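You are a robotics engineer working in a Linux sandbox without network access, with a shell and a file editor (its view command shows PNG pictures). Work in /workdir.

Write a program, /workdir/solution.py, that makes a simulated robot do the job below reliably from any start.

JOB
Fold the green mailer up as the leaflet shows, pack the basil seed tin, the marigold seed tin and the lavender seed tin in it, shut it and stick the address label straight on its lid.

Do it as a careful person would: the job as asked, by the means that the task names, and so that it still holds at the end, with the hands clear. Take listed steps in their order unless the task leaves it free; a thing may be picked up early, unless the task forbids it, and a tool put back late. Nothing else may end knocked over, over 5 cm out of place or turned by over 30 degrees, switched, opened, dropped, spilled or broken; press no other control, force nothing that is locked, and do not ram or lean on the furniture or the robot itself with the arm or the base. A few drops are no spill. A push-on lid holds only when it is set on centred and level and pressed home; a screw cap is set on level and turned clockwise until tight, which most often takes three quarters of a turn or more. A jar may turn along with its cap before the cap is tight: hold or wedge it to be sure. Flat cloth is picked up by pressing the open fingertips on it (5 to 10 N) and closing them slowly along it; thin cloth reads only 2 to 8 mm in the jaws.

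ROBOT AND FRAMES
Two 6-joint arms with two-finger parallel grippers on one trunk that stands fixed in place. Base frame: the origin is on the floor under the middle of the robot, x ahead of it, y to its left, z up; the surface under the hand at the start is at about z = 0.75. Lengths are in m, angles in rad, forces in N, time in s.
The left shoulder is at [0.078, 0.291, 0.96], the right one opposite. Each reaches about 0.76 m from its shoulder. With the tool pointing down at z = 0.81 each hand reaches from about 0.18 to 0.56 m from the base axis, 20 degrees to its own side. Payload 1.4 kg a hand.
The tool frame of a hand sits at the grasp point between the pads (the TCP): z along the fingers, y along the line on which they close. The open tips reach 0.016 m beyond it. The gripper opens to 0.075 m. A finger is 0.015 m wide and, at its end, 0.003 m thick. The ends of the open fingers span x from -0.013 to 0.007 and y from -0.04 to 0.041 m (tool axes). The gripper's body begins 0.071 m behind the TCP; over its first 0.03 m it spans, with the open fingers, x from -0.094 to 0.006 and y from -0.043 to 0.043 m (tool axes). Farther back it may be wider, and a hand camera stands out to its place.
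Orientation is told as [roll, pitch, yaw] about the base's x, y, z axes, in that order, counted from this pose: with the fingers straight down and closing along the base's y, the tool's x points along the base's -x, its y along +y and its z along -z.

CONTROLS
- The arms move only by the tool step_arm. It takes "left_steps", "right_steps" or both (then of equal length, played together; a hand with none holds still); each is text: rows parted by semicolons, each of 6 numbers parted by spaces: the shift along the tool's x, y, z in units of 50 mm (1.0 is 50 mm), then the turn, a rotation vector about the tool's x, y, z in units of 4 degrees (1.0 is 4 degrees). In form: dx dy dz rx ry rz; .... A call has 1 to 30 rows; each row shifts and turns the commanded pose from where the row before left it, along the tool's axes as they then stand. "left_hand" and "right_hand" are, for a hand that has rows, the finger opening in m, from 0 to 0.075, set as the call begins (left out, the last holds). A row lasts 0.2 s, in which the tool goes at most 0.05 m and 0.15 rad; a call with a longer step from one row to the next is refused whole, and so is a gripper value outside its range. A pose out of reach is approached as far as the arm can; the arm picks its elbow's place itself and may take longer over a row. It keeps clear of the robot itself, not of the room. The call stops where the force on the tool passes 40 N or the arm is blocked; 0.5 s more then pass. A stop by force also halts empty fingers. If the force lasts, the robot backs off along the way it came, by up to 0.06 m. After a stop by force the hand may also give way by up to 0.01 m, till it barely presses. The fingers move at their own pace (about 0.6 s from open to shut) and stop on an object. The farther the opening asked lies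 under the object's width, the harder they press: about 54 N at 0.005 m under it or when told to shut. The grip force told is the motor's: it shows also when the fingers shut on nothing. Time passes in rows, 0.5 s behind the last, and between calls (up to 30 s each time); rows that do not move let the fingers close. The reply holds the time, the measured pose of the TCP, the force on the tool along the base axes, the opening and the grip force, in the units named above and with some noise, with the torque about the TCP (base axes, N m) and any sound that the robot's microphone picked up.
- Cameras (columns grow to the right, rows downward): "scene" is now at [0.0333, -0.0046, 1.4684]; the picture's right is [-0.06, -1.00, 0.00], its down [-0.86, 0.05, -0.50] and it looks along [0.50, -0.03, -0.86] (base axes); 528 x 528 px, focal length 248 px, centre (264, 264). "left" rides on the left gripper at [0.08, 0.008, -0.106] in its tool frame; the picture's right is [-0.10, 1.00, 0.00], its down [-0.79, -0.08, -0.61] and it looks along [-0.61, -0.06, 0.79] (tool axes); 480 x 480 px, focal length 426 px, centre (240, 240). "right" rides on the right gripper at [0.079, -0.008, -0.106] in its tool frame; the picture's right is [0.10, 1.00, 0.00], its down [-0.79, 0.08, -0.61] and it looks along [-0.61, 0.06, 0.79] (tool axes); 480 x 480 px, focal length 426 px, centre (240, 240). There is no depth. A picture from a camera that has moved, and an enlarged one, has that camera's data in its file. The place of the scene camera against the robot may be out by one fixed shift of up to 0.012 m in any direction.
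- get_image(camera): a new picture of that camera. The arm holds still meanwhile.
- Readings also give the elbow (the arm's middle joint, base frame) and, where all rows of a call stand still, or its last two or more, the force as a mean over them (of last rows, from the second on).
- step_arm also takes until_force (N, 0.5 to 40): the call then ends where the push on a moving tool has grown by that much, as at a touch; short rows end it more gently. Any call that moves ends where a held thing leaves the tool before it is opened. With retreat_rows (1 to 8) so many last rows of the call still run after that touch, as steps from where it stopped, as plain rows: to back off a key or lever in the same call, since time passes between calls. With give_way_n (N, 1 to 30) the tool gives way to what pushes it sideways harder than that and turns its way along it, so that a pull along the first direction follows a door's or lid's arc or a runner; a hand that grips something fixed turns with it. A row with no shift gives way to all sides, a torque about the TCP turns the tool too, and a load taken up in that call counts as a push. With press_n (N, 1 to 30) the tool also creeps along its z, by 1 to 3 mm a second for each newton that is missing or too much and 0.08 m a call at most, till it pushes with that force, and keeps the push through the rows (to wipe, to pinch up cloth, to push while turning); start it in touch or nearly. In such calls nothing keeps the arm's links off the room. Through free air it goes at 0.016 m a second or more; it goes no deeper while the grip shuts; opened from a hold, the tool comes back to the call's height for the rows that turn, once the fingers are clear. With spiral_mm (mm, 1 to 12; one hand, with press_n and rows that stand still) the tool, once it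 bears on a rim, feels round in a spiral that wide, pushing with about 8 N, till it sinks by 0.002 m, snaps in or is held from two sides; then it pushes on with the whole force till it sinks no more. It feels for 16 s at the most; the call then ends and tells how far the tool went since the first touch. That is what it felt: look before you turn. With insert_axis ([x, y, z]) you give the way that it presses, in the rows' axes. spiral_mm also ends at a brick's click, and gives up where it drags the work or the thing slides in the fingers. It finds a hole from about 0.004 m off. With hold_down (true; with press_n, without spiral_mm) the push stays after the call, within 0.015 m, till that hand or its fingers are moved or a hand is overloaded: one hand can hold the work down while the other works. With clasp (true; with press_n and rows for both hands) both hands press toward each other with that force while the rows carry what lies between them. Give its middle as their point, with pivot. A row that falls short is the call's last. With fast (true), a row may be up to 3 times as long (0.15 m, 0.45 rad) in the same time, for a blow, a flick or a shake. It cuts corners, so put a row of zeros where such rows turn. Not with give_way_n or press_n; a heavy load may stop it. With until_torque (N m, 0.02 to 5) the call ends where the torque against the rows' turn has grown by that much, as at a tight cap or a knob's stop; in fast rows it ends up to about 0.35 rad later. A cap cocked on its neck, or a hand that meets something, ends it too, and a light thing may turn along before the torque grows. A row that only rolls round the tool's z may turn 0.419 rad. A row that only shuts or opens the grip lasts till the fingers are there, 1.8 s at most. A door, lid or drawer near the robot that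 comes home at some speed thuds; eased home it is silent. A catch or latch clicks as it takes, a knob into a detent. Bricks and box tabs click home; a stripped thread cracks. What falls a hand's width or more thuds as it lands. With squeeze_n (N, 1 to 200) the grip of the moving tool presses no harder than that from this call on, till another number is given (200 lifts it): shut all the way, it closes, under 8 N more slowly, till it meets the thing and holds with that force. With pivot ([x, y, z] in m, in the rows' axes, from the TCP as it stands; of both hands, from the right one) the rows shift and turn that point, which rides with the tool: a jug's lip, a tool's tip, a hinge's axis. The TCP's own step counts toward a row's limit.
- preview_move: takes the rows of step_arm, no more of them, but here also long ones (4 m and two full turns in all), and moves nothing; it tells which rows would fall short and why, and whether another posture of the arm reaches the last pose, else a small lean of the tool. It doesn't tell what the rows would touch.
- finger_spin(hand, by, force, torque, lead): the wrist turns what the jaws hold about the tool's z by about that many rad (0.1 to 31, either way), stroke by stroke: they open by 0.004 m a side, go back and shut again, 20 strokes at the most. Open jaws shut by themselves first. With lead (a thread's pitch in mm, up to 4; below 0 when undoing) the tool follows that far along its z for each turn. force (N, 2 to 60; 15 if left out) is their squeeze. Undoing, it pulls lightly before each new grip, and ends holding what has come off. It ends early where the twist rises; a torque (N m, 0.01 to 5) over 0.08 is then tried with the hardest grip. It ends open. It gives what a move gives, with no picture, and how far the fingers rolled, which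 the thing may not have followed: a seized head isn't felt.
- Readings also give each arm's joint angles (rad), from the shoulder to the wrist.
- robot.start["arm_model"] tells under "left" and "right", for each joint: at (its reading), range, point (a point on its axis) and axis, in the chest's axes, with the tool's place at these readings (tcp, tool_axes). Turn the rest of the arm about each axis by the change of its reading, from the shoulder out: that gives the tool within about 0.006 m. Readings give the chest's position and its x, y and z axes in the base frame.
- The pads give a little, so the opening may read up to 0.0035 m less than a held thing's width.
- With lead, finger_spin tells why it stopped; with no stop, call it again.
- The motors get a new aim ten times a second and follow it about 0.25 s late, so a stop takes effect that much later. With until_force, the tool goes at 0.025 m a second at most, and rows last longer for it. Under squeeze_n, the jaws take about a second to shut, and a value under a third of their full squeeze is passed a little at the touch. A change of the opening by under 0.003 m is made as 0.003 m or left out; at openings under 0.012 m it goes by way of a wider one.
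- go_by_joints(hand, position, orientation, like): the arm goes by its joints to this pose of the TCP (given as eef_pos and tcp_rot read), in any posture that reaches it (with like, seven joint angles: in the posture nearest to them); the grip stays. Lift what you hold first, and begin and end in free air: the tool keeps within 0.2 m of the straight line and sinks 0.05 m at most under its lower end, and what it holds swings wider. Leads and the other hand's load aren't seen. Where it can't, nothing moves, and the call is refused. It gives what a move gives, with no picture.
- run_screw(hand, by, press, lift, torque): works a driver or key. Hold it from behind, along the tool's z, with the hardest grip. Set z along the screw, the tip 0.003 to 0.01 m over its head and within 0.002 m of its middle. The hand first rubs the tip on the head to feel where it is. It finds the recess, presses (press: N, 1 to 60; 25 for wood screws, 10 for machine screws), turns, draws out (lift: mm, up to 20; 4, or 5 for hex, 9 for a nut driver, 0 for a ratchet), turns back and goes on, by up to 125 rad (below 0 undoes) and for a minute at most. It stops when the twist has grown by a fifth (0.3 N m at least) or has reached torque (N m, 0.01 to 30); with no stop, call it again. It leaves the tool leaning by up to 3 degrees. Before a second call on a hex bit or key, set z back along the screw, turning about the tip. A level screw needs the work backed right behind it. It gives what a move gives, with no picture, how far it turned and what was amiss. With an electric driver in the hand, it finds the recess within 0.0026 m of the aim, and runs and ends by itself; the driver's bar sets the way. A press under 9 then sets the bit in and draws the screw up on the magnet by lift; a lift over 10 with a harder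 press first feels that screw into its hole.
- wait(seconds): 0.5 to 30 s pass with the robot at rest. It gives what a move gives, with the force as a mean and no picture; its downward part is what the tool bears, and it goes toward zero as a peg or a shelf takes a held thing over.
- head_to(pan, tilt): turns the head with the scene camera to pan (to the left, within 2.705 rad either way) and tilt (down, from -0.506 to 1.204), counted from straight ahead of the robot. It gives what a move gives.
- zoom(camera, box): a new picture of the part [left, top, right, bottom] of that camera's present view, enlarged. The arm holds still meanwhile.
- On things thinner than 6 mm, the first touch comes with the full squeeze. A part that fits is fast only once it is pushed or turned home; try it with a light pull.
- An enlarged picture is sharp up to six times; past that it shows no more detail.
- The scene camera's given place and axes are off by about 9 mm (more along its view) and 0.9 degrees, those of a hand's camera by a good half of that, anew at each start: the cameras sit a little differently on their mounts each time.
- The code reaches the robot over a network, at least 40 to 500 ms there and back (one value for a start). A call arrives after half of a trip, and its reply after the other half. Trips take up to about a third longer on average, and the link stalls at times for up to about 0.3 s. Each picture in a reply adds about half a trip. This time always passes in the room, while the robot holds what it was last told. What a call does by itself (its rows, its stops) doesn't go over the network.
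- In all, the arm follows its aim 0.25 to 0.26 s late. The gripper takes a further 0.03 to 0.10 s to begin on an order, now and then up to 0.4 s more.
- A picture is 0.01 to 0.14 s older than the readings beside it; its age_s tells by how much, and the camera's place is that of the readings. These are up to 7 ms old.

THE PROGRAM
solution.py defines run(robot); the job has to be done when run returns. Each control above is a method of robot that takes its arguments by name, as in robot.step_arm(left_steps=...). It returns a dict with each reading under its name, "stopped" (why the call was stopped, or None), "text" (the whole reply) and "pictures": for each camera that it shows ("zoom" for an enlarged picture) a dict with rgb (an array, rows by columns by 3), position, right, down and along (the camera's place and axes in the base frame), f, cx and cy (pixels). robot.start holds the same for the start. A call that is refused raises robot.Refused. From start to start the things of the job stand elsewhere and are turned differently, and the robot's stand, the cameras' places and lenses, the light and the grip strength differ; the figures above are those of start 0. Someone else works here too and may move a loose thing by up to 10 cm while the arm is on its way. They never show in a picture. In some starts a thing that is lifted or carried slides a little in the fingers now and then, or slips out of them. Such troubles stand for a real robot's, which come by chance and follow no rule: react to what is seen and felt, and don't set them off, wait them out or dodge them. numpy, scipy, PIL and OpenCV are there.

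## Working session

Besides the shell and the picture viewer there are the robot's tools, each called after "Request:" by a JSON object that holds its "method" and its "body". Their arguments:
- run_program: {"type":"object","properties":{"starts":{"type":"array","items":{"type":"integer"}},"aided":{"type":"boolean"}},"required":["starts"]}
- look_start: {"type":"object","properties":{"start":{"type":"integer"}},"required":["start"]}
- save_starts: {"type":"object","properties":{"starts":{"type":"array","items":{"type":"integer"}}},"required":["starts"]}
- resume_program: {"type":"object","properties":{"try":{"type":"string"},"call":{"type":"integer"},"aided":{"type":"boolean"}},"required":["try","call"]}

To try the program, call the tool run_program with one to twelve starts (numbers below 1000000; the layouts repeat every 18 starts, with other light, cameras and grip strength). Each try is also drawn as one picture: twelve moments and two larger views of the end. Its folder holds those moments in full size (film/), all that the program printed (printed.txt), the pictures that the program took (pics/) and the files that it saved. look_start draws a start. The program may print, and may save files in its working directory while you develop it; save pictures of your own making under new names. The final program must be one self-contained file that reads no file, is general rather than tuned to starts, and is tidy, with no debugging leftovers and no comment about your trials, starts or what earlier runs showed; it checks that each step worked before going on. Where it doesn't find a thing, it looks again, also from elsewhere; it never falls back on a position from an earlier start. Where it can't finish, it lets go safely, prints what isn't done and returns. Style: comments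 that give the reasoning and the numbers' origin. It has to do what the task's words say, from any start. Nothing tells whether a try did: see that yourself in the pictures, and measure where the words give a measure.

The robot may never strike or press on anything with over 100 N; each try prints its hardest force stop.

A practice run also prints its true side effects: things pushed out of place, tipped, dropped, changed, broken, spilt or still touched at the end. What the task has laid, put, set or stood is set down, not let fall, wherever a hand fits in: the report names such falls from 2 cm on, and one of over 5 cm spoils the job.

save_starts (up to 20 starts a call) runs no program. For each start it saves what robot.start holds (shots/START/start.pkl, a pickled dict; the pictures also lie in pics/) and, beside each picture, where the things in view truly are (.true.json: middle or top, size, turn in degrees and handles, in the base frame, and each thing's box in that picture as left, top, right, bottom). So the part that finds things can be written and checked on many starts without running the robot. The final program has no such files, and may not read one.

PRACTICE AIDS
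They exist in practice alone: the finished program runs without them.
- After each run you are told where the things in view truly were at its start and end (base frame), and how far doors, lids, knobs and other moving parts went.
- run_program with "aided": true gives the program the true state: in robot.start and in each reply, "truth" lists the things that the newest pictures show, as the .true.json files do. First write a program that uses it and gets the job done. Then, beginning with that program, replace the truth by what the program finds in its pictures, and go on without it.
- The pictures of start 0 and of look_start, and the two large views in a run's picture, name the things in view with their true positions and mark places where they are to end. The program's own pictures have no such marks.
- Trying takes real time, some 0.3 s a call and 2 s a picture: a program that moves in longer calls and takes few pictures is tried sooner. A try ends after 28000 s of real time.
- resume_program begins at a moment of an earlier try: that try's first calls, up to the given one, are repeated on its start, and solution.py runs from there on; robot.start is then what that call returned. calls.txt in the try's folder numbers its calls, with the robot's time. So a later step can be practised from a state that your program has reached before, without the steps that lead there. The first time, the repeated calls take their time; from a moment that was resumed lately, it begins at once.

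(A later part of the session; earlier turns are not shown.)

View /workdir/runs/105_start2012/film.png

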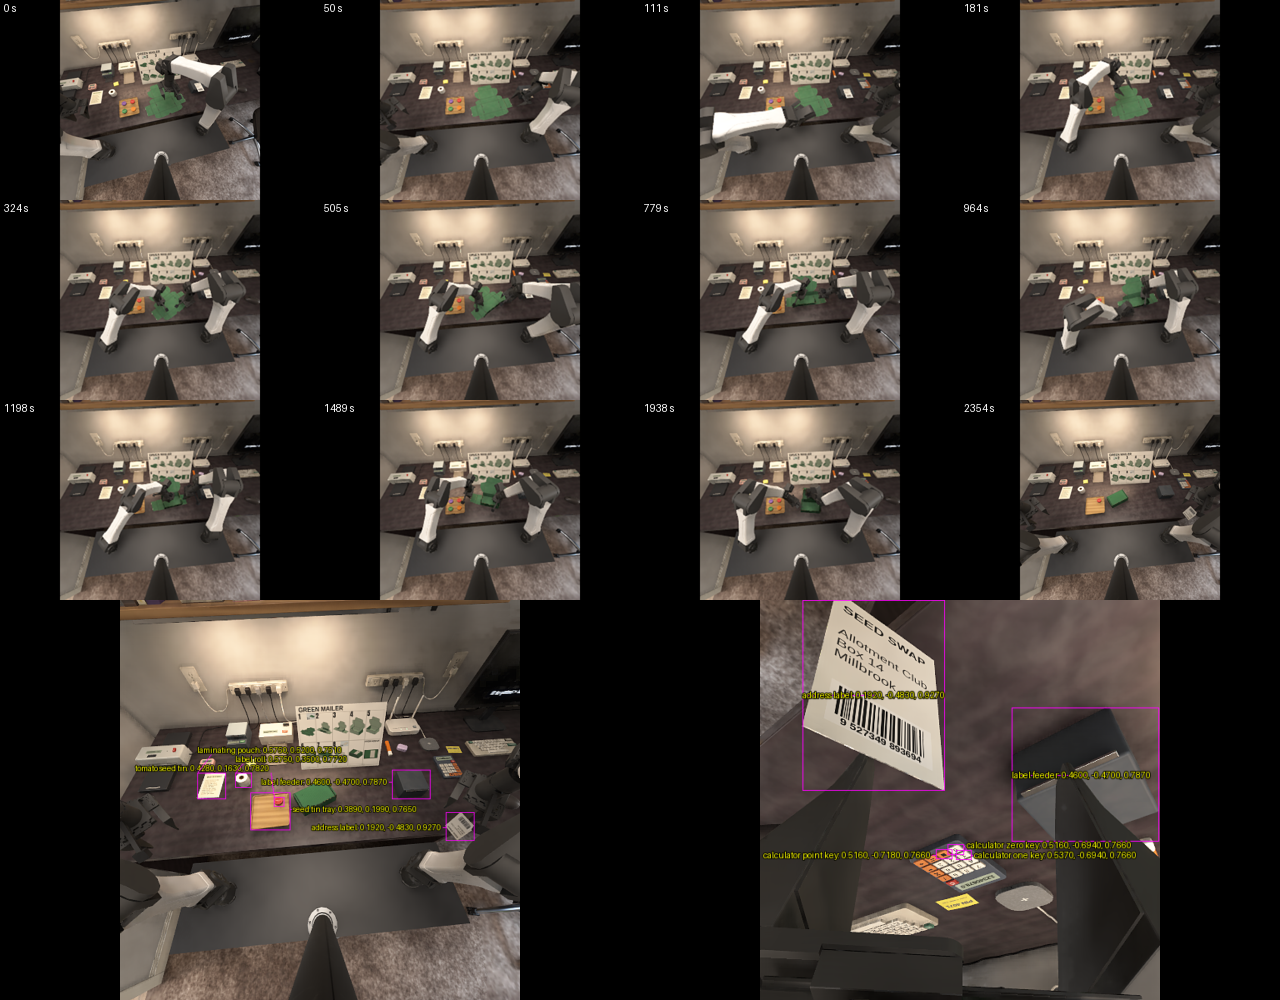

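View /workdir/runs/105_start2001/film.png

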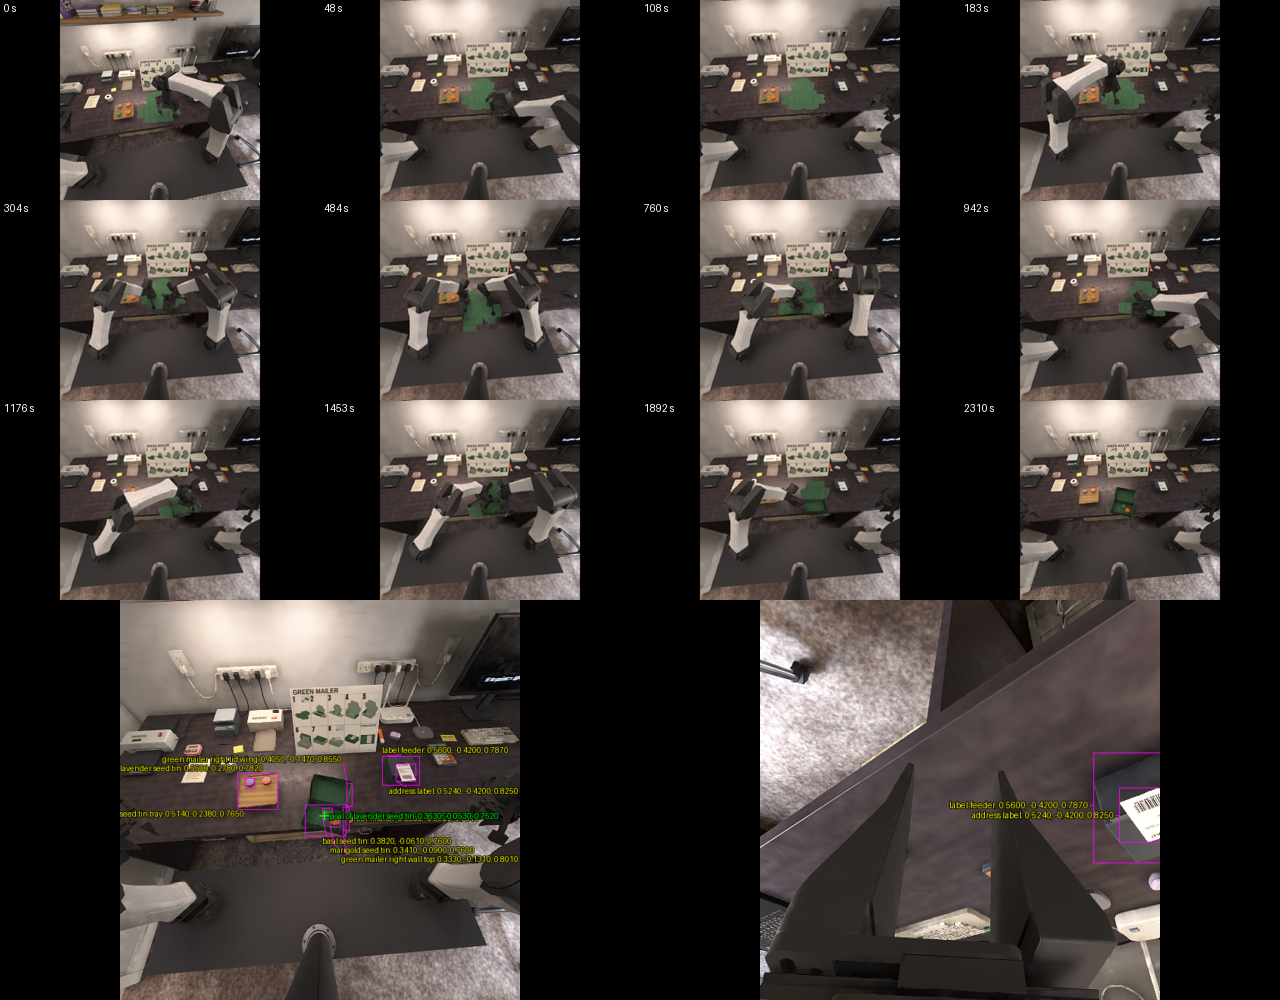

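```bash
cd /workdir && sed -n 440,833p src/e_job.py
```

```text
    @property
    def opened(self):
        return 180 - self.angles["back"] - self.angles["lid"]

    def lid_team(self, side, out, *more):
        first = over_tuck(side, out, self.opened, 0)
        taker = Role(side, [(tip, 60) for tip in (first @ back_off(55), first, tuck_grasp(side, out))] + [(tip, 2) for tip in more])
        return [(taker, Role(-side, [(ridge_hold(-side, -22), 0)], 14))]

    def take_lid(self, side, out):
        """One hand holds the tray down, the other pulls the lid upright and pinches its tuck."""
        poses = [over_tuck(side, out, opened, self.angles["tuck"]) for opened in np.linspace(self.opened, 90, 5)]
        self.set_down(-side, ridge_hold(-side, -22), 0, 14, above=40)
        self.go(side, poses[0] @ back_off(55), 60)
        self.to(side, *poses, tuck_grasp(side, out))
        self.settle(side)
        self.pinch(side, "lid")
        self.settle(side, within=2)
        snap(self, 'lid', side, -side, at=(0, 40, 100))  #D
        self.angles["lid"], self.angles["tuck"] = 90 - self.angles["back"], 0

    def fold_wing(self, side):
        def sweep(first, last):
            return np.linspace(first, last, 2 + int(abs(last - first) / 10))

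        def on_wing(angles):
            # The held lid bows by up to 10 mm at its top, and 0.65 as much where the wing is pushed.
            bow = (inverse(self.frame) @ self.hands[-side].tip - tuck_grasp(-side, 42))[1, 3]
            return [shift(0, .65 * bow, 0) @ push(side, angle) for angle in angles]

        # A crease keeps about 0.64 of any further bend. To pass between side wall and tuck, a wing has to rest at 86 to 97.
        now = self.angles["wing", side]
        if now > 92:
            push, first, bend, last = wing_pull, now + 25, 92, now + 20
        else:
            push, first, bend, last = wing_push, min(now, 85) - 28, 157, 60
            if side in self.wing_bends and now > 60:
                bend = min(172, self.wing_bends[side] + (92 - now) / .64)
        poses = [push(side, angle) for angle in sweep(first, bend)]
        pusher = Role(side, [(tip, 0) for tip in (poses[0] @ back_off(45), *poses[::6], poses[-1])])
        self.place_for(self.lid_team(-side, 42), [(pusher, Role(-side, [(tuck_grasp(-side, 42), 2)]))])
        self.take_lid(-side, 42)
        # The push holds the mailer on the table. Through a lid that leaned forward, it would tip the mailer.
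        self.to(-side, tuck_grasp(-side, 42, 93), pushes={-side: -4 * Z})
        self.lift_off(side, 25)
        self.go(side, on_wing([first])[0] @ back_off(45))
        self.reach(side, *on_wing([first]))
        log(self, 'behind', side, -side)  #D
        for angles in (*np.array_split(sweep(first, bend)[1:], 3), [bend]):
            self.force_to(side, on_wing(angles), 6, rows=3)
        self.settle(side, 6)
        snap(self, 'wing %.0f' % bend, side, -side, at=(0, 40, 100))  #D
        self.call("wait", seconds=10)
        self.wing_bends[side] = bend
        self.to(side, *on_wing(sweep(bend, last)[1:]))
        self.to(side, self.at(side) @ back_off(45))
        self.angles.update({("wing", side): 88}, lid=-12, tuck=6)
        self.press(-side, 0 * Z, rows=3)
        self.grip(-side, 55)
        self.to(-side, self.at(-side) @ back_off(55))
        self.park(side, -side)

    def fold_tuck(self, side):
        """Bent no more than this, the tuck rests near 72 and so will press on the front wall and keep the lid shut."""
        keys = [(90, 0), (105, 40), (135, 85), (160, 123)]
        self.place_for(self.lid_team(side, 20, *[tuck_grasp(side, 20, *key) for key in keys[2:]]))
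        self.take_lid(side, 20)
        self.force_to(side, [tuck_grasp(side, 20, *key) for key in along(keys, 3)], 6, step=10, rows=3)
        self.settle(side, 6)
        snap(self, 'tuck', side, -side, at=(0, 40, 100))  #D
        self.call("wait", seconds=10)
        self.to(side, *[tuck_grasp(side, 20, *key) for key in along([keys[-1], (131, 72)], 4)])
        self.grip(side, 35)
        self.to(side, self.at(side) @ back_off(50))
        self.angles.update(lid=-41, tuck=72)
        self.lift_off(-side, 40)
        self.park(side, -side)

    def find_tin(self, name):
        """Its foot, and those of the tins near it. If it is not on the tray, it may have been moved, or have slipped out on its way."""
        def find(picture, point):
            tins = find_tins(picture, self.tray[:3, 3], 90, TRAY_FLOOR)
            if name not in tins or np.abs(apply(inverse(self.tray), tins[name])[:2]).max() > TRAY_SIDE / 2:
                tins = find_tins(picture, point, 170, 0)
            return (tins.pop(name), tins.values()) if name in tins else None

        return self.seek(name + " tin", find, 190, np.linspace(self.tray[:3, 3], self.frame[:3, 3], 3))

    def holds_tin(self):
        return 2 * TIN_RADIUS - 6 < self.hands[LEFT].width < 2 * TIN_RADIUS + 2

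    def put_tin(self, place):
        self.move({LEFT: shift(0, 0, 22) @ place})
        self.settle(LEFT)
        self.move({LEFT: shift(0, 0, -2) @ place}, step=5, keep=True)
        self.grip(LEFT, 50)
        self.move({LEFT: shift(0, 0, 70) @ place}, keep=True)

    def pack_tin(self, name):
        hand, place = self.hands[LEFT], TIN_PLACES[name]
        self.place_for(alone(Role(LEFT, [(shift(0, 0, z) @ tip, 50) for tip in TIN_PLACES.values() for z in (0, 75)])))
        foot, others = self.find_tin(name)
        grasps = {a: tin_grasp(foot, apply(turn(Z, a), unit([*(hand.arm.foot - foot[:2]), 0]))) for a in (0, 30, -30, 60, -60, 90, -90)}
        # The open fingertips are 35 to either side and reach 9 round that; they must not come down on another tin.
        grasps = {a: tip for a, tip in grasps.items()
                  if all(np.linalg.norm(apply(tip, (0, y, 0)) - other) > TIN_RADIUS + 9 for y in (-35, 35) for other in others)} or grasps
        grasp = grasps[self.best_way(LEFT, {a: [tip, shift(0, 0, 55) @ tip] for a, tip in grasps.items()}, 64, "tray")]
        self.travel(LEFT, shift(0, 0, 50) @ grasp, self.blocks(), 64)
        tinlog(self, 'over', name)  #D
        self.confirm(name + " tin", foot, [seen for seen, _ in find_lids(self.hand_picture(LEFT)[0], foot, 15, foot[2] - TABLE_Z, .18)])
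        self.move({LEFT: shift(0, 0, 20) @ grasp})
        self.settle(LEFT)
        self.move({LEFT: grasp}, step=6, keep=True)
        self.grip(LEFT, 0, squeeze=25)
        tinlog(self, 'tin', name)  #D
        try:
            self.move({LEFT: shift(0, 0, 55) @ grasp})
            if self.holds_tin():
                self.go(LEFT, shift(0, 0, 75) @ place)
                self.glance()
        except Trouble:
            if self.holds_tin():
                self.travel(LEFT, shift(0, 0, 55) @ grasp, self.blocks())
                self.put_tin(grasp)
            raise
        if not self.holds_tin():
            raise Trouble("the tin is not in the jaws")
        tinlog(self, 'above', name)  #D
        self.put_tin(self.frame @ place)
        self.packed.add(name)
        tinlog(self, 'left', name)  #D
        self.park(LEFT)

    def reopen(self):
        """After a try that has missed, the lid rests low and lacks the spring that presses it into the jaws."""
        def lifting(side, first, last):
            return [lid_lift(side, angle) for angle in np.linspace(first, last, 9)]

        def team(side):
            poses = lifting(side, self.opened - 24, 146)
            return Role(side, [(tip, 0) for tip in (poses[0] @ back_off(50), *poses[::4])]), ridge_holder(-side)

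        (worker, holder), = self.place_for([team(RIGHT), team(LEFT)])
        side = worker.side
        self.set_down(-side, holder.tip, 0, holder.force, above=8, back=60)
        self.go(side, worker.tip, 0)
        self.force_to(side, lifting(side, self.opened - 24, 146), 4, step=12, rows=3)
        snap(self, 'reopened', side, -side, at=(0, 40, 100))  #D
        self.call("wait", seconds=10)
        self.to(side, *lifting(side, 146, 85))
        self.to(side, self.at(side) @ back_off(50))
        self.angles["lid"] = -22
        self.lift_off(-side, 40)
        self.park(side, -side)

    def shut_parts(self, side):
        first = shift(0, 20, 0) @ lid_push(side, self.opened, 72, 0)
        held = [first @ back_off(62), first, lid_push(side, 90, 72, 0), lid_push(side, 44, 72, -14), lid_push(side, *wedge(42, 125))]
        return ([(Role(side, [(tip, 60) for tip in held]), ridge_holder(-side))],
                alone(Role(side, [(lid_push(side, *key), key[1]) for key in ((0, 60, 0), wedge(21, 125))], 12)))

    def lead_lid(self, side, tip, width, **options):
        hand = self.hands[side]
        self.force_to(side, [tip], 4, step=5, rows=6, widths={side: width}, **options)
        log(self, 'w%.0f' % width, side)  #D
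        if np.linalg.norm(hand.lag) > 14 or hand.lag[2] < -8 or hand.width > width + 7:
            raise Trouble("the lid did not follow")

    def shut(self, side):
        """The jaws take the corner between lid and tuck, squeeze the tuck inward and lead it down behind the front wall."""
        def through(*keys, **options):
            for key in keys:
                self.lead_lid(side, lid_push(side, *key), key[1], **options)

        # The open mailer is the easier to move, so the place has to suit the label as well.
        holder = self.place_for(*self.shut_parts(side), *self.label_parts())[0][1]
        self.set_down(-side, holder.tip, 0, holder.force, above=8, back=60)
        # Leaning back, the front finger passes round the tuck's rim and comes down on its face. Edge-on, the tuck would jam.
        poses = [lid_push(side, opened, 72, np.interp(opened, [44, 75], [-14, 0])) for opened in np.linspace(self.opened, 44, 10)]
        self.go(side, shift(0, 20, 0) @ poses[0] @ back_off(62), 72)
        self.to(side, shift(0, 20, 0) @ poses[0], *poses)
        self.grip(side, 72, squeeze=10)
        through((42, 62, -14), (42, 52, -11), wedge(42, 80))
        # Without a push toward the lid's crease, the corner slides out of the closing jaws. The tuck clears the front wall from 105 on.
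        inward = self.frame[:3, :3] @ (0, cos(42), -sin(42))
        self.press(side, 2.5 * inward, rows=3)
        through(*[wedge(42, tuck) for tuck in (92, 104, 115, 125)], free=self.frame[:3, 0])
        # The other hand is in a wing's way. Any strain left in the arm would shift the mailer when that hand lets go.
        self.play({side: [self.hands[side].q] * 4}, pushes={side: inward})
        snap(self, 'wedge', side, -side, at=(0, 0, 70), half=130)  #D
        held = inverse(lid_poses(42)["lid"]) @ self.at(side)
        self.press(-side, 0 * Z, rows=3)
        self.to(-side, shift(0, 0, 8) @ self.at(-side), shift(0, 0, 8) @ self.at(-side) @ back_off(70))
        log(self, 'left', side)  #D
        for opened in (35, 28, 21):
            self.lead_lid(side, lid_poses(opened)["lid"] @ held, wedge(42, 125)[1], free=self.frame[:3, 1])
        snap(self, 'in', side, at=(0, 0, 70), half=130)  #D
        # From 24 degrees up the tuck would spring out over the front wall; below 16 the front finger would stand on that wall.
        through(wedge(16, 112), (14, 42, 21), (12, 52, 7), (7, 60, 0), (0, 60, 0), pushes={side: 0 * Z})
        self.press(side, -12 * Z)
        log(self, 'pressed', side)  #D
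        self.grip(side, 60)
        self.stroke_off(side)
        self.park(side, -side)

    def stroke_off(self, side):
        """The tuck holds by friction alone. A finger that drags backward as it leaves lets the lid spring up, so it goes forward."""
        self.to(side, shift(0, -6, 1) @ self.at(side), step=1.3, pushes={side: 0 * Z})
        self.to(side, shift(0, -8, 50) @ self.at(side), step=8)
        self.angles.update(lid=90, tuck=90)

    def dab_part(self):
        return alone(Role(LEFT, [(lid_touch(LEFT, 0, y), 0) for y in (40, -40)], 9))

    def press_lid(self, ys=(-40,)):
        """Presses on points of the label's middle line. Rubbing would drag the mailer along."""
        self.place_for(self.dab_part())
        self.go(LEFT, shift(0, 0, 60) @ lid_touch(LEFT, 0, ys[0]), 0)
        self.glance()
        for y in ys:
            self.to(LEFT, shift(0, 0, 15) @ lid_touch(LEFT, 0, y), lid_touch(LEFT, 0, y), step=8)
            self.press(LEFT, -9 * Z)
            log(self, 'dab', LEFT)  #D
            if y != ys[-1]:
                self.lift_off(LEFT, 15)
        self.stroke_off(LEFT)
        self.park(LEFT)

    def label_grip(self):
        return self.best_way(RIGHT, {grip: label_peel(self.label, grip) for grip in LABEL_GRIPS}, LABEL_OPENING, "feeder")

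    def label_parts(self):
        grip = self.in_jaws or self.label_grip()
        first, last = label_lay(45, grip), label_lay(3, grip)
        layer = Role(RIGHT, [(first, 2), (last, 2), (last @ back_off(50), 12)])
        return [(layer, Role(LEFT, [(lid_touch(LEFT, 0, 12), 0)], 10))], self.dab_part()

    def feel_label(self):
        """The label reads 0.2 to 0.3 in the jaws."""
        self.peeled = self.hands[RIGHT].width > .1
        if not self.peeled:
            self.in_jaws = None
            raise Trouble("the label is not in the jaws")

    def peel_label(self):
        self.note(None, self.seek("label", lambda picture, point: find_label(picture, point, 100, point[2]), 120, [self.label[:3, 3]]))
        grip, middle = self.label_grip(), self.label[:3, 3]
        before, grasp, *lifting = label_peel(self.label, grip)
        self.travel(RIGHT, before, self.blocks(), LABEL_OPENING)
        lablog(self, 'before')  #D
        seen = find_label(self.hand_picture(RIGHT)[0], middle, 65, middle[2])
        self.confirm("label", middle, [seen[:3, 3]] if seen is not None and gap(seen, self.label)[1] < 6 else [])
        self.move({RIGHT: grasp}, step=8)
        self.settle(RIGHT)
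        log(self, 'label in', RIGHT)  #D
        self.grip(RIGHT, 24)  # the level label spans 14 between the sloping jaws
        self.move({RIGHT: lifting[0]}, step=4, keep=True)
        log(self, 'label raised', RIGHT)  #D
        self.grip(RIGHT, 0)
        log(self, 'label pinched', RIGHT)  #D
        self.feel_label()
        self.in_jaws = grip
        self.move({RIGHT: lifting[1:]}, step=8)
        lablog(self, 'lifted %s' % (grip,))  #D

    def stick_label(self):
        """The label's far end is put on the lid first, and the rest is lowered onto it."""
        def laid(slope):
            return label_lay(slope, grip)

        if not self.in_jaws:
            self.place_for(*self.label_parts())
            self.peel_label()
        self.feel_label()
        grip = self.in_jaws
        self.go(RIGHT, shift(0, 0, 50) @ laid(47))
        lablog(self, 'above')  #D
        self.glance()
        self.to(RIGHT, shift(0, 0, 15) @ laid(47))
        self.settle(RIGHT)
        lablog(self, 'close')  #D
        self.feel_label()
        self.in_jaws, self.laid = None, True
        for slope in (47, 35, 22, 14, 9):
            self.to(RIGHT, laid(slope), step=5, keep=True)
            self.settle(RIGHT, 2, rounds=1)
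        lablog(self, 'laid')  #D
        # The glue clings to the lower finger, so the other hand holds the label down while it is drawn out.
        self.go(LEFT, shift(0, 0, 40) @ lid_touch(LEFT, 0, 12), 0)
        self.reach(LEFT, lid_touch(LEFT, 0, 12))
        self.press(LEFT, -10 * Z)
        self.grip(RIGHT, 14)
        self.to(RIGHT, *[shift(0, -way, .3 * way) @ laid(9) for way in (8, 20, 40)], step=6)
        self.to(RIGHT, self.at(RIGHT) @ back_off(40))
        lablog(self, 'drawn')  #D
        self.lift_off(LEFT, 40)
        self.park(RIGHT, LEFT)

    def rub_label(self):
        self.press_lid(range(40, -41, -16))
        self.rubbed = True
        lablog(self, 'done')  #D

    def duties(self):
        """The steps in the leaflet's order: what is to be done, whether it is, and the method with its arguments.
        Angles are seen to within a few degrees, so the finest limits ease with each try."""
        angles, tries = self.angles, self.tries
        for wall, step, newest in (("front", self.fold_front, angles["back"] < 20), ("back", self.fold_back, angles["front ear", RIGHT] < 20)):
            sides = [side for side in (RIGHT, LEFT) if angles[wall + " ear", side] > 60]
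            if sides:
                yield f"stand up the {wall} wall", angles[wall] > 64, self.raise_wall, sides[-1], wall
            else:
                yield f"fold up the {wall} wall", angles[wall] > (72 if newest else 55), step
        for side in (RIGHT, LEFT):
            for wall in ("front", "back"):
                what = f"fold in the {NAME[side]} {wall} ear"
                hidden = angles["outer", side] > 40
                yield what, hidden or angles[wall + " ear", side] > 77 - 2 * tries[what], self.fold_ear, side, wall
        for side in (RIGHT, LEFT):
            roll = angles["top", side] + angles["inner", side]
            yield f"crease the {NAME[side]} inner wall", roll > 65, self.crease_roll, side
            yield f"roll over the {NAME[side]} side wall", roll > 172, self.fold_side, side
        tucked = tuck_folded(angles) or self.packed
        for side in (LEFT, RIGHT):
            what = f"fold in the {NAME[side]} wing"
            yield what, tucked or abs(angles["wing", side] - 92.5) < 3.5 + 1.5 * tries[what], self.fold_wing, side
        yield "fold in the tuck", tucked, self.fold_tuck, RIGHT
        for name in TIN_PLACES:
            yield f"pack the {name} tin", name in self.packed, self.pack_tin, name
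        yield "lift the lid for another try", not TUCKED_IN < self.opened < 88, self.reopen
        yield "shut the lid", self.opened <= TUCKED_IN, self.shut, LEFT
        yield "press the lid home", self.opened < 4 + 2 * tries["press the lid home"], self.press_lid
        yield "stick on the label", self.laid, self.stick_label
        yield "press the label flat on the lid", self.rubbed and self.on_lid is not None, self.rub_label

    def withdraw(self):
        """Lets go of all but the label, and backs out the way the fingers went in. A hand that holds the mailer down goes last."""
        for side, hand in sorted(self.hands.items(), key=lambda item: np.linalg.norm(item[1].push)):
            if np.abs(hand.q - PARKED).max() < .1:
                continue
            widths = {} if side == RIGHT and self.in_jaws else {side: min(hand.width + 12, 75)}
            with suppress(Trouble):
                self.play({side: [hand.q] * 4}, widths, {side: 0 * Z}, squeeze_n=200)
            for up, back in ((10, 55), (45, 0)):
                with suppress(Trouble):
                    self.move({side: shift(0, 0, up) @ hand.tip @ back_off(back)})
        self.park(RIGHT, LEFT)

    def work(self):
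        """Does the first step that is not done, looks at what came of it, and so on."""
        while True:
            self.look()
            what, _, step, *arguments = next((duty for duty in self.duties() if not duty[1]), (None, None, None))
            if not what:
                return
            if self.tries[what] == MAX_TRIES:
                raise Trouble(f"could not {what}")
            begin(self, what)  #D
            self.engaged = set()
            try:
                step(*arguments)
                self.failed = set()
            except Moved:
                self.moves += 1
                continue
            except Trouble as trouble:
                print(f"While trying to {what}: {trouble}")
                log(self, 'TROUBLE %s' % trouble, RIGHT, LEFT)  #D
                self.failed |= self.engaged
                self.withdraw()
            self.tries[what] += 1
            self.moves = 0

    def give_up(self):
        self.withdraw()
        if self.in_jaws:
            lifting = label_peel(self.label, self.in_jaws)[2:]
            self.travel(RIGHT, lifting[-1], self.blocks())
            self.move({RIGHT: lifting[::-1]}, step=8)
            self.in_jaws = None
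            self.withdraw()


def run(robot):
    job = Job(robot)
    try:
        job.survey()
        job.work()
        if abs(job.on_lid[:3, 0] @ job.frame[:3, 0]) > sin(5):
            print("Not done: the label is askew, and its glue allows no second try.")
    except Trouble as trouble:
        print(f"Stopped: {trouble}. Not done:", "; ".join(duty[0] for duty in job.duties() if not duty[1]))
        with suppress(Trouble):
            job.give_up()
```

```bash
cd /workdir && cat src/c_things.py; cat src/e_eyes.py
```

```text
# ---------------------------------------------------------------- seeing the other things
# Sizes and heights were measured on enlarged pictures.

TRAY_SIDE, TRAY_FLOOR, TRAY_RIM = 170, 24, 31
TIN_RADIUS, TIN_HEIGHT, TIN_RING = 21, 17, 17.7  # a white ring is printed round the name on each lid
# Each lid's hue and how far it strays: the lamps' glare is warm, so it shifts the cool colours the most.
TIN_HUES = {"basil": (125, 40), "marigold": (34, 8), "lavender": (278, 40), "tomato": (4, 8)}
FEEDER_TOP = 75
REACH_X = 720  # nothing that the job needs can lie farther ahead


def rectangles(mask, xs, ys):
    """Middle, short and long side, direction of the long side and filled share of each patch of a top view."""
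    step = xs[1] - xs[0]
    for contour in cv2.findContours(mask.astype(np.uint8), cv2.RETR_EXTERNAL, cv2.CHAIN_APPROX_NONE)[0]:
        if len(contour) * step > 100:
            corners = cv2.boxPoints(cv2.minAreaRect(contour))[:, ::-1] * step + (xs[0], ys[0])
            short, long = sorted(np.diff(corners[:3], axis=0), key=np.linalg.norm)
            sides = np.linalg.norm([short, long], axis=1)
            yield corners.mean(0), sides, unit([*long, 0]) * np.sign(long[0] or 1), cv2.contourArea(contour) * step ** 2 / sides.prod()


def axes_round(point, half, step):
    return [np.arange(middle - half, middle + half, step) for middle in point[:2]]


def first_step(xs, steps, least):
    """Where the first great step lies; each of the steps spans 10 of the xs. The last x if there is none."""
    first = np.argmax(steps > least)
    return xs[5 + first + np.argmax(steps[first:first + 12])] if steps.max() > least else xs[-1]


def find_table_edge(picture, frame):
    """The first line across the whole table on the way from the mailer to the robot."""
    xs = np.arange(frame[0, 3] - 20, HIDDEN_X - 1, -1.0)
    light = np.log(picture.top_view(xs, np.arange(-450, 350, 4.0), TABLE_Z) + 10)
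    return first_step(xs, np.abs(np.median(light[10:] - light[:-10], axis=1)).max(-1), .12)


def find_leaflet(picture, frame):
    """The x at which the wide, pale leaflet stands; only clutter lies beyond."""
    xs = np.arange(frame[0, 3] + 100, 900, 1.0)
    light = np.log(np.percentile(picture.top_view(xs, np.arange(-600, 400, 4.0), TABLE_Z).min(-1), 75, axis=1) + 10)
    return first_step(xs, light[10:] - light[:-10], .25)


def find_tray(picture):
    """The pose of the one square of its size that is coloured like wood, or None."""
    xs, ys = np.arange(150, 800, 2.0), np.arange(-650, 650, 2.0)
    red, green, blue = np.moveaxis(picture.top_view(xs, ys, TABLE_Z + TRAY_RIM), -1, 0)
    wood = tidy((red - blue > .33 * red + 8) & (green < red), 3, 1)
    options = [(np.abs(sides - TRAY_SIDE).max(), *middle, *ahead) for middle, sides, ahead, _ in rectangles(wood, xs, ys)]
    if not options or min(options)[0] > 35:
        return None
    _, x, y, *ahead = min(options)
    return pose(np.c_[ahead, cross(Z, ahead), Z], (x, y, TABLE_Z))


def find_lids(picture, near, half, floor, least=.3):
    """Foot and hue of the tins that stand within half of a point, on something floor above the table.
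    A lid's ring matches by 0.4 to 0.9 unless the lid glares, other things by less than 0.2."""
    step, top = .5, TABLE_Z + floor + TIN_HEIGHT
    xs, ys = axes_round(near, half + TIN_RADIUS, step)
    view = picture.top_view(xs, ys, top)
    pale = np.log(view.min(-1) + 20)
    lines = np.clip(cv2.GaussianBlur(pale, (0, 0), .5 / step) - cv2.GaussianBlur(pale, (0, 0), 1.6 / step), -.04, .04) / .04
    radius = np.hypot(*np.mgrid[-50:51, -50:51]) * step
    ring, beside = np.abs(radius - TIN_RING) < .6, np.abs(np.abs(radius - TIN_RING) - 1.8) < .6
    match = cv2.filter2D(lines, -1, ring / ring.sum() / 2 - beside / beside.sum() / 2)
    for _ in range(4):
        row, column = np.unravel_index(match.argmax(), match.shape)
        if match[row, column] < least:
            return
        away = np.hypot(xs[:, None] - xs[row], ys - ys[column])
        lid = view[away < TIN_RADIUS - 2]
        lid = lid[np.argsort(lid.sum(1))]
        # The darkest part has the least glare; dividing by the white print takes out the colour cast.
        colour = lid[:len(lid) // 4].mean(0) / (lid[-len(lid) // 10:].mean(0) + 1)
        yield np.array([xs[row], ys[column], TABLE_Z + floor]), cv2.cvtColor(colour[None, None], cv2.COLOR_RGB2HSV)[0, 0, 0]
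        match[away < 1.7 * TIN_RADIUS] = 0


def find_tins(*where):
    """{name: foot}; of two lids with a like hue, the truer one gets the name."""
    named = [(*min((abs((usual - hue + 180) % 360 - 180) / spread, name) for name, (usual, spread) in TIN_HUES.items()), foot)
             for foot, hue in find_lids(*where)]
    return {name: foot for _, name, foot in sorted(named, key=lambda lid: -lid[0])}


def find_label(picture, near, half, z):
    """The pose of the label if it lies level at about this height, with x along it and away from the robot, or None."""
    step = max(.5, half / 300)
    xs, ys = axes_round(near, half, step)
    pale = picture.top_view(xs, ys, z).min(-1)
    options = []
    for share in (.5, .7):
        white = pale > share * np.percentile(pale, 99.7) + (1 - share) * np.median(pale)
        for middle, sides, ahead, filled in rectangles(tidy(white, 3 / step, 2 / step), xs, ys):
            ratios = sides / (2 * LABEL_HALF[:2])
            if np.abs(ratios - 1).max() < .15 and filled > .8 and middle[0] < REACH_X:
                options.append((share + np.ptp(ratios) - filled, *middle, *ahead))
    if not options:
        return None
    _, x, y, *ahead = min(options)
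    return pose(np.c_[ahead, cross(Z, ahead), Z], (x, y, z))


# ---------------------------------------------------------------- calibration

class Calibration:
    """Fits the errors of the arms' readings and of the three cameras' places to views of the flat blank."""
    SCENE = np.array([10, 10, 14, 16, 16, 16])  # spread of the scene camera's place (mm, mrad), after the task's figures

    def __init__(self, arms, scene):
        self.arms, self.given, self.scene = arms, scene, scene
        self.views, self.places, self.errors = [], np.zeros((0, 3)), np.zeros(54)

    def new_place(self, frame, *fit):
        """The scene camera has found the blank at a new place."""
        self.places = np.vstack([self.places, place_of(frame)])
        self.add(0, None, *fit)

    def forget(self, first, last):
        del self.views[first:last]
        self.solve()

    @property
    def frame(self):
        return box_frame(*self.places[-1])

    def add(self, side, q, camera, covariance):
        """side is 0 for the scene camera. An arm strays from its model by about 1 mm and 3 mrad."""
        stray = np.diag([1, 1, 1, 9, 9, 9]) * (1 if side else .05)
        self.views.append((side, q, camera, np.linalg.cholesky(np.linalg.inv(covariance + stray)).T, len(self.places) - 1))
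        self.solve()

    def use(self, x):
        self.errors, self.places = x[:54], x[54:].reshape(-1, 3)
        self.scene = self.given @ nudge(x[:6] * self.SCENE)
        for arm, errors in zip(self.arms.values(), x[6:54].reshape(2, -1)):
            arm.set_errors(errors)

    def solve(self):
        def misfit(x):
            self.use(x)
            rows = [self.errors, (x - start)[54:] / 100]
            for side, q, camera, weight, number in self.views:
                place = self.arms[side].camera(q) if side else self.scene
                row = weight @ nudge_of(inverse(box_frame(*self.places[number])) @ place @ inverse(camera))
                rows.append(row / (1 + row @ row / 40) ** .25)  # a view that fits badly counts less
            return np.concatenate(rows)

        start = np.r_[self.errors, self.places.ravel()]
        self.use(least_squares(misfit, start, max_nfev=4).x)


def survey_views(arm, frame, obstacles, count):
    """Joint angles for views of the blank's outline, as unlike as can be; the first sees the most of it."""
    random, options = np.random.default_rng(1), []
    outline = apply(frame, EDGE_POINT[EDGE_CUT])
    for _ in range(4000):
        back = lean(*random.uniform(-48, 48, 2))
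        tip = hand_pose(apply(frame, random.uniform((-170, -110, 60), (170, 200, 230))), back, random.normal(size=3))
        q, room = arm.closed_form(tip)
        seen = apply(inverse(tip @ inverse(TIP) @ arm.lens), outline)
        across, down = seen[:, :2].T / seen[:, 2].clip(1)
        # The fingers fill the lower part of the picture.
        points = ((np.abs(across) < .5) & (down > -.5) & (down < -.05 + .5 * np.abs(across))).sum()
        if room > .25 and points > 60 and obstacles.clearance(arm, q, 75) > 40:
            options.append((points, *q))
    if len(options) < count:
        raise Trouble(f"the {arm.name} hand has no view of the mailer")
    options = np.array(sorted(options, reverse=True))[:, 1:]
    chosen = [0]
    while len(chosen) < count:
        chosen.append(cdist(options * (2, 2, 2, 1.5, 1.5, .6), options[chosen] * (2, 2, 2, 1.5, 1.5, .6)).min(1).argmax())
    tour, rest = chosen[:1], chosen[1:]
    while rest:
        tour.append(rest.pop(np.abs(options[rest] - options[tour[-1]]).max(1).argmin()))
    return options[tour]


# ---------------------------------------------------------------- keeping track

WORKPLACE = np.array([420, -60, TABLE_Z])  # the middle of what the two arms reach
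ALL_OVER = [WORKPLACE + (0, y, 0) for y in (0, 330, -280)]


class Watcher(Body):
    """Knows the room. frame and angles are the mailer as it was last seen, or as a step should have left it."""

    def __init__(self, robot):
        super().__init__(robot)
        self.arms = {side: hand.arm for side, hand in self.hands.items()}
        self.frame, self.angles, self.seen_angles = None, dict.fromkeys(PANELS, 0), dict.fromkeys(PANELS, 0)
        self.calibration, self.packed, self.peeled, self.on_lid, self.sighted = None, set(), False, None, {}
        # Until the table has been seen, the hands keep above anything that may stand on it.
        self.table, self.things = block((700, 0, TABLE_Z + 30), (1000, 3000, 200)), {}

    def blocks(self):
        mailer = [] if self.frame is None else mailer_blocks(self.frame, self.angles)
        return [self.table, *ROBOT, *self.things.values(), *mailer]

    def park(self, *sides):
        for side in sides:
            hand = self.hands[side]
            if np.abs(hand.goal - PARKED).max() > .01:
                try:
                    self.travel(side, PARKED, self.blocks())
                except Trouble:
                    # The mailer may not be as it was expected; from higher up it matters less.
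                    with suppress(Trouble):
                        self.move({side: shift(0, 0, 60) @ hand.tip})
                    self.travel(side, PARKED, [self.table, *ROBOT, *self.things.values()])

    def zoom(self, point, half):
        """An enlarged scene picture that spans half to either side of a point."""
        lens, seen = self.robot.start["pictures"]["scene"], apply(inverse(self.calibration.scene), point)
        size = len(lens["rgb"])
        radius = int(np.clip(half * lens["f"] / seen[2], size / 12, size / 2))
        u, v = np.clip(seen[:2] / seen[2] * lens["f"] + (lens["cx"], lens["cy"]), radius, size - radius).astype(int).tolist()
        data = self.robot.zoom(camera="scene", box=[u - radius, v - radius, u + radius, v + radius])["pictures"]["zoom"]
        self.last = data  #D
        return Picture(data, self.calibration.scene)

    def overview(self):
        return self.zoom(WORKPLACE, 660)

    def hand_picture(self, side):
        """A picture of the hand's camera, and the joint readings that go with it."""
        arm, data = self.arms[side], self.robot.get_image(camera=NAME[side])["pictures"][NAME[side]]
        q = arm.refine(camera_pose(data) @ inverse(arm.lens) @ TIP, self.hands[side].q)
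        q = q - PLAY * self.hands[side].lead
        self.last = data  #D
        return Picture(data, arm.camera(q)), q

    def view_from_hand(self, side, point, beyond=0):
        """A picture from the arm's side that has the point, or one so far beyond it, above the fingers.
        The hand leans as much as it must to get there. None if it can't."""
        toward = unit([*(self.arms[side].foot - point[:2]), 0])
        for slope in (.3, .6, .9):
            with suppress(Trouble):
                self.travel(side, hand_pose(point - beyond * toward, Z + slope * toward, toward) @ shift(44, 0, -184), self.blocks(), 75)
                picture, _ = self.hand_picture(side)
                self.park(side)
                return picture
        self.park(side)

    def views(self, half, points):
        """Pictures of the points with each point: the scene camera's and, if they don't serve, a hand's."""
        for point in points:
            yield self.zoom(point, half), point
        for point in points:
            picture = self.view_from_hand(LEFT if point[1] > 0 else RIGHT, point)
            if picture:
                yield picture, point

    def seek(self, what, find, half, points):
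        for picture, point in self.views(half, points):
            found = find(picture, point)
            if found is not None:
                return found
        raise Trouble(f"the {what} is nowhere to be seen")

    def sight_blank(self):
        """Finds the flat blank with the scene camera, and tells whether it still lies where it lay."""
        for half in (290, 330, 260, 400):
            frame = find_mailer(self.overview(), {}, range(-180, 180, 6))
            picture = self.zoom(apply(frame, (0, 60, 0)), half)
            frame, _ = refine_mailer(picture, frame, {}, (20, 12, 6, 3))
            fit = fit_camera(picture, frame, 12)
            if fit:
                frame = box_frame(*place_of(self.calibration.scene @ inverse(fit[0])))
                if self.frame is not None and (gap(frame, self.frame) < np.array([4, 1])).all():
                    return True
                self.calibration.new_place(frame, *fit)
                self.frame = self.calibration.frame
                return False
        raise Trouble("the flat mailer is not in view")

    def calibrate(self, side):
        """The readings put a hand up to 25 mm from where it is, so each arm views the blank from many sides."""
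        for _ in range(3):
            known = len(self.calibration.views)
            for q in survey_views(self.arms[side], self.frame, self.obstacles(side, self.blocks()), 16):
                try:
                    self.travel(side, q, self.blocks())
                except Trouble:
                    continue
                self.call("wait", seconds=.5)
                picture, q = self.hand_picture(side)
                fit = fit_camera(picture, self.frame, 45 if len(self.calibration.views) < known + 3 else 20)
                callog(self, side, picture, q, fit)  #D
                if fit:
                    self.calibration.add(side, q, *fit)
                    self.frame = self.calibration.frame
            self.park(side)
            count = len(self.calibration.views)
            if not self.sight_blank():
                self.calibration.forget(known, count)
                self.frame = self.calibration.frame
            elif count - known >= 10:
                return
        raise Trouble(f"the {NAME[side]} arm could not be measured against the mailer")

    def see_room(self):
        """The table's edge, and what the arms and the mailer have to keep away from."""
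        picture = self.overview()
        self.edge, self.backdrop = find_table_edge(picture, self.frame), (blind_spots(picture, self.frame), picture.f, picture.centre)
        self.table = block((self.edge + 500, 0, TABLE_Z - 50), (1000, 3000, 100))
        self.things["leaflet"] = block((find_leaflet(picture, self.frame) + 70, 0, TABLE_Z + 150), (140, 1000, 400))
        self.note(self.seek("tray", lambda picture, _: find_tray(picture), 660, ALL_OVER), None)
        self.note(None, self.seek("label", lambda picture, point: find_label(picture, point, 650, TABLE_Z + FEEDER_TOP), 660, ALL_OVER))

    def note(self, tray, label):
        """New poses of the tray and of the label on its feeder; None for one that was not seen. Their blocks
        reach as far below the table as above it, so that flat card in their place counts as deep inside."""
        if tray is not None:
            self.tray, self.things["tray"] = tray, block(tray, (TRAY_SIDE + 6, TRAY_SIDE + 6, 2 * (TRAY_FLOOR + TIN_HEIGHT)))
        if label is not None:
            self.label, self.things["feeder"] = label, block(label @ shift(24, 0, -FEEDER_TOP), (145, 120, 2 * FEEDER_TOP))

    def survey(self):
        self.park(RIGHT, LEFT)
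        self.call("head_to", pan=-.08, tilt=1.05)  # toward the workplace
        self.calibration = Calibration(self.arms, camera_pose(self.robot.get_image(camera="scene")["pictures"]["scene"]))
        self.sight_blank()
        self.see_room()
        for side in (RIGHT, LEFT):
            self.calibrate(side)
        self.see_room()

    def look(self):
        """With the hands out of the way, sees where the things are and how far the mailer has got."""
        self.park(RIGHT, LEFT)
        picture = self.overview()
        self.note(find_tray(picture), None if self.peeled else find_label(picture, self.label[:3, 3], 170, TABLE_Z + FEEDER_TOP))
        pixels = np.argwhere(picture.mailer())[:, ::-1]
        middle = picture.cast((pixels.min(0) + pixels.max(0)) / 2, TABLE_Z)
        self.watched = middle, np.ptp(pixels, axis=0).max() / 2 / picture.scale(middle) + 45
        picture = self.zoom(*self.watched)
        self.was_green = cv2.dilate(picture.green.astype(np.uint8), disc(6 * picture.scale(middle))) > 0
        guesses = [self.angles] + [self.seen_angles] * (self.angles != self.seen_angles)
        before = self.frame, [dict(guess) for guess in guesses], picture.taken_over(*self.backdrop)  #D
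        tracker = Tracker(picture, picture.taken_over(*self.backdrop))
        self.frame, self.angles = tracker.track(self.frame, guesses)
        if self.packed and self.angles["lid"] > 35:
            scene = self.last  #D
            self.see_lid(picture)
            self.last = scene  #D
        looklog(self, picture, *before)  #D
        self.seen_angles = dict(self.angles)
        if tuck_folded(self.angles) and self.angles["lid"] < 20:
            inside = find_tins(picture, self.frame[:3, 3], 75, 2)
            self.packed |= {name for name, foot in inside.items() if (np.abs(apply(inverse(self.frame), foot)[:2]) < (68, 42)).all()}

    def see_lid(self, picture):
        """To the scene camera, a lid that has sprung up by 40 degrees has much the outline of a shut one. The
        hand whose arm stands more to the mailer's side tells them apart."""
        for side in sorted(self.arms, key=lambda side: -abs(unit(self.arms[side].foot - self.frame[:2, 3]) @ self.frame[:2, 0])):
            aside = self.view_from_hand(side, apply(self.frame, (0, 0, 80)), 80)
            if aside:
                was = self.angles["lid"]  #D
                keep(self, 'aside', cam=aside.place); shot(self.last, 'aside')  #D
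                self.angles = lid_by_outline(aside, self.frame, self.angles)
                say('aside', NAME[side], 'lid', self.angles["lid"], 'tuck %.0f' % self.angles["tuck"], 'tracker %.0f' % was)  #D
                break
        if 90 - self.angles["lid"] <= TUCKED_IN:
            self.frame, self.angles = nearly_shut(picture, self.frame, self.angles)
        self.on_lid = find_label(picture, apply(self.frame, LABEL_AT), 90, TABLE_Z + LABEL_AT[2])

    def glance(self):
        """Someone may move the mailer while a hand is on its way. The arms hide some green; what they add is
        its sheen on a finger, a fifth as strong."""
        picture = self.zoom(*self.watched)
        scale = picture.scale(self.watched[0])
        near = cv2.dilate(picture.silhouette(self.frame, self.angles).astype(np.uint8), disc(40 * scale)) > 0
        card = picture.green & (picture.excess > .35 * np.median(picture.excess[picture.mailer()]))
        area = tidy(card & near & ~self.was_green, 0, 1.5 * scale).sum() / scale ** 2
        glancelog(self, area)  #D
        if area > 250:
            raise Trouble("the mailer has been moved")

    def confirm(self, what, point, seen):
        """The same for a thing that the scene camera had at point; seen holds what the hand's camera has found there.
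        That camera may be dazzled, so a thing that is still at the same point on the next try is taken without it."""
        unmoved = np.linalg.norm(self.sighted.get(what, 0) - point) < 4
        self.sighted[what] = point
        say('confirm', what, [(other - point).round() for other in seen])  #D
        if not unmoved and not any(np.linalg.norm(other - point) < 11 for other in seen):
            raise Trouble(f"the {what} is not seen where it was")
```

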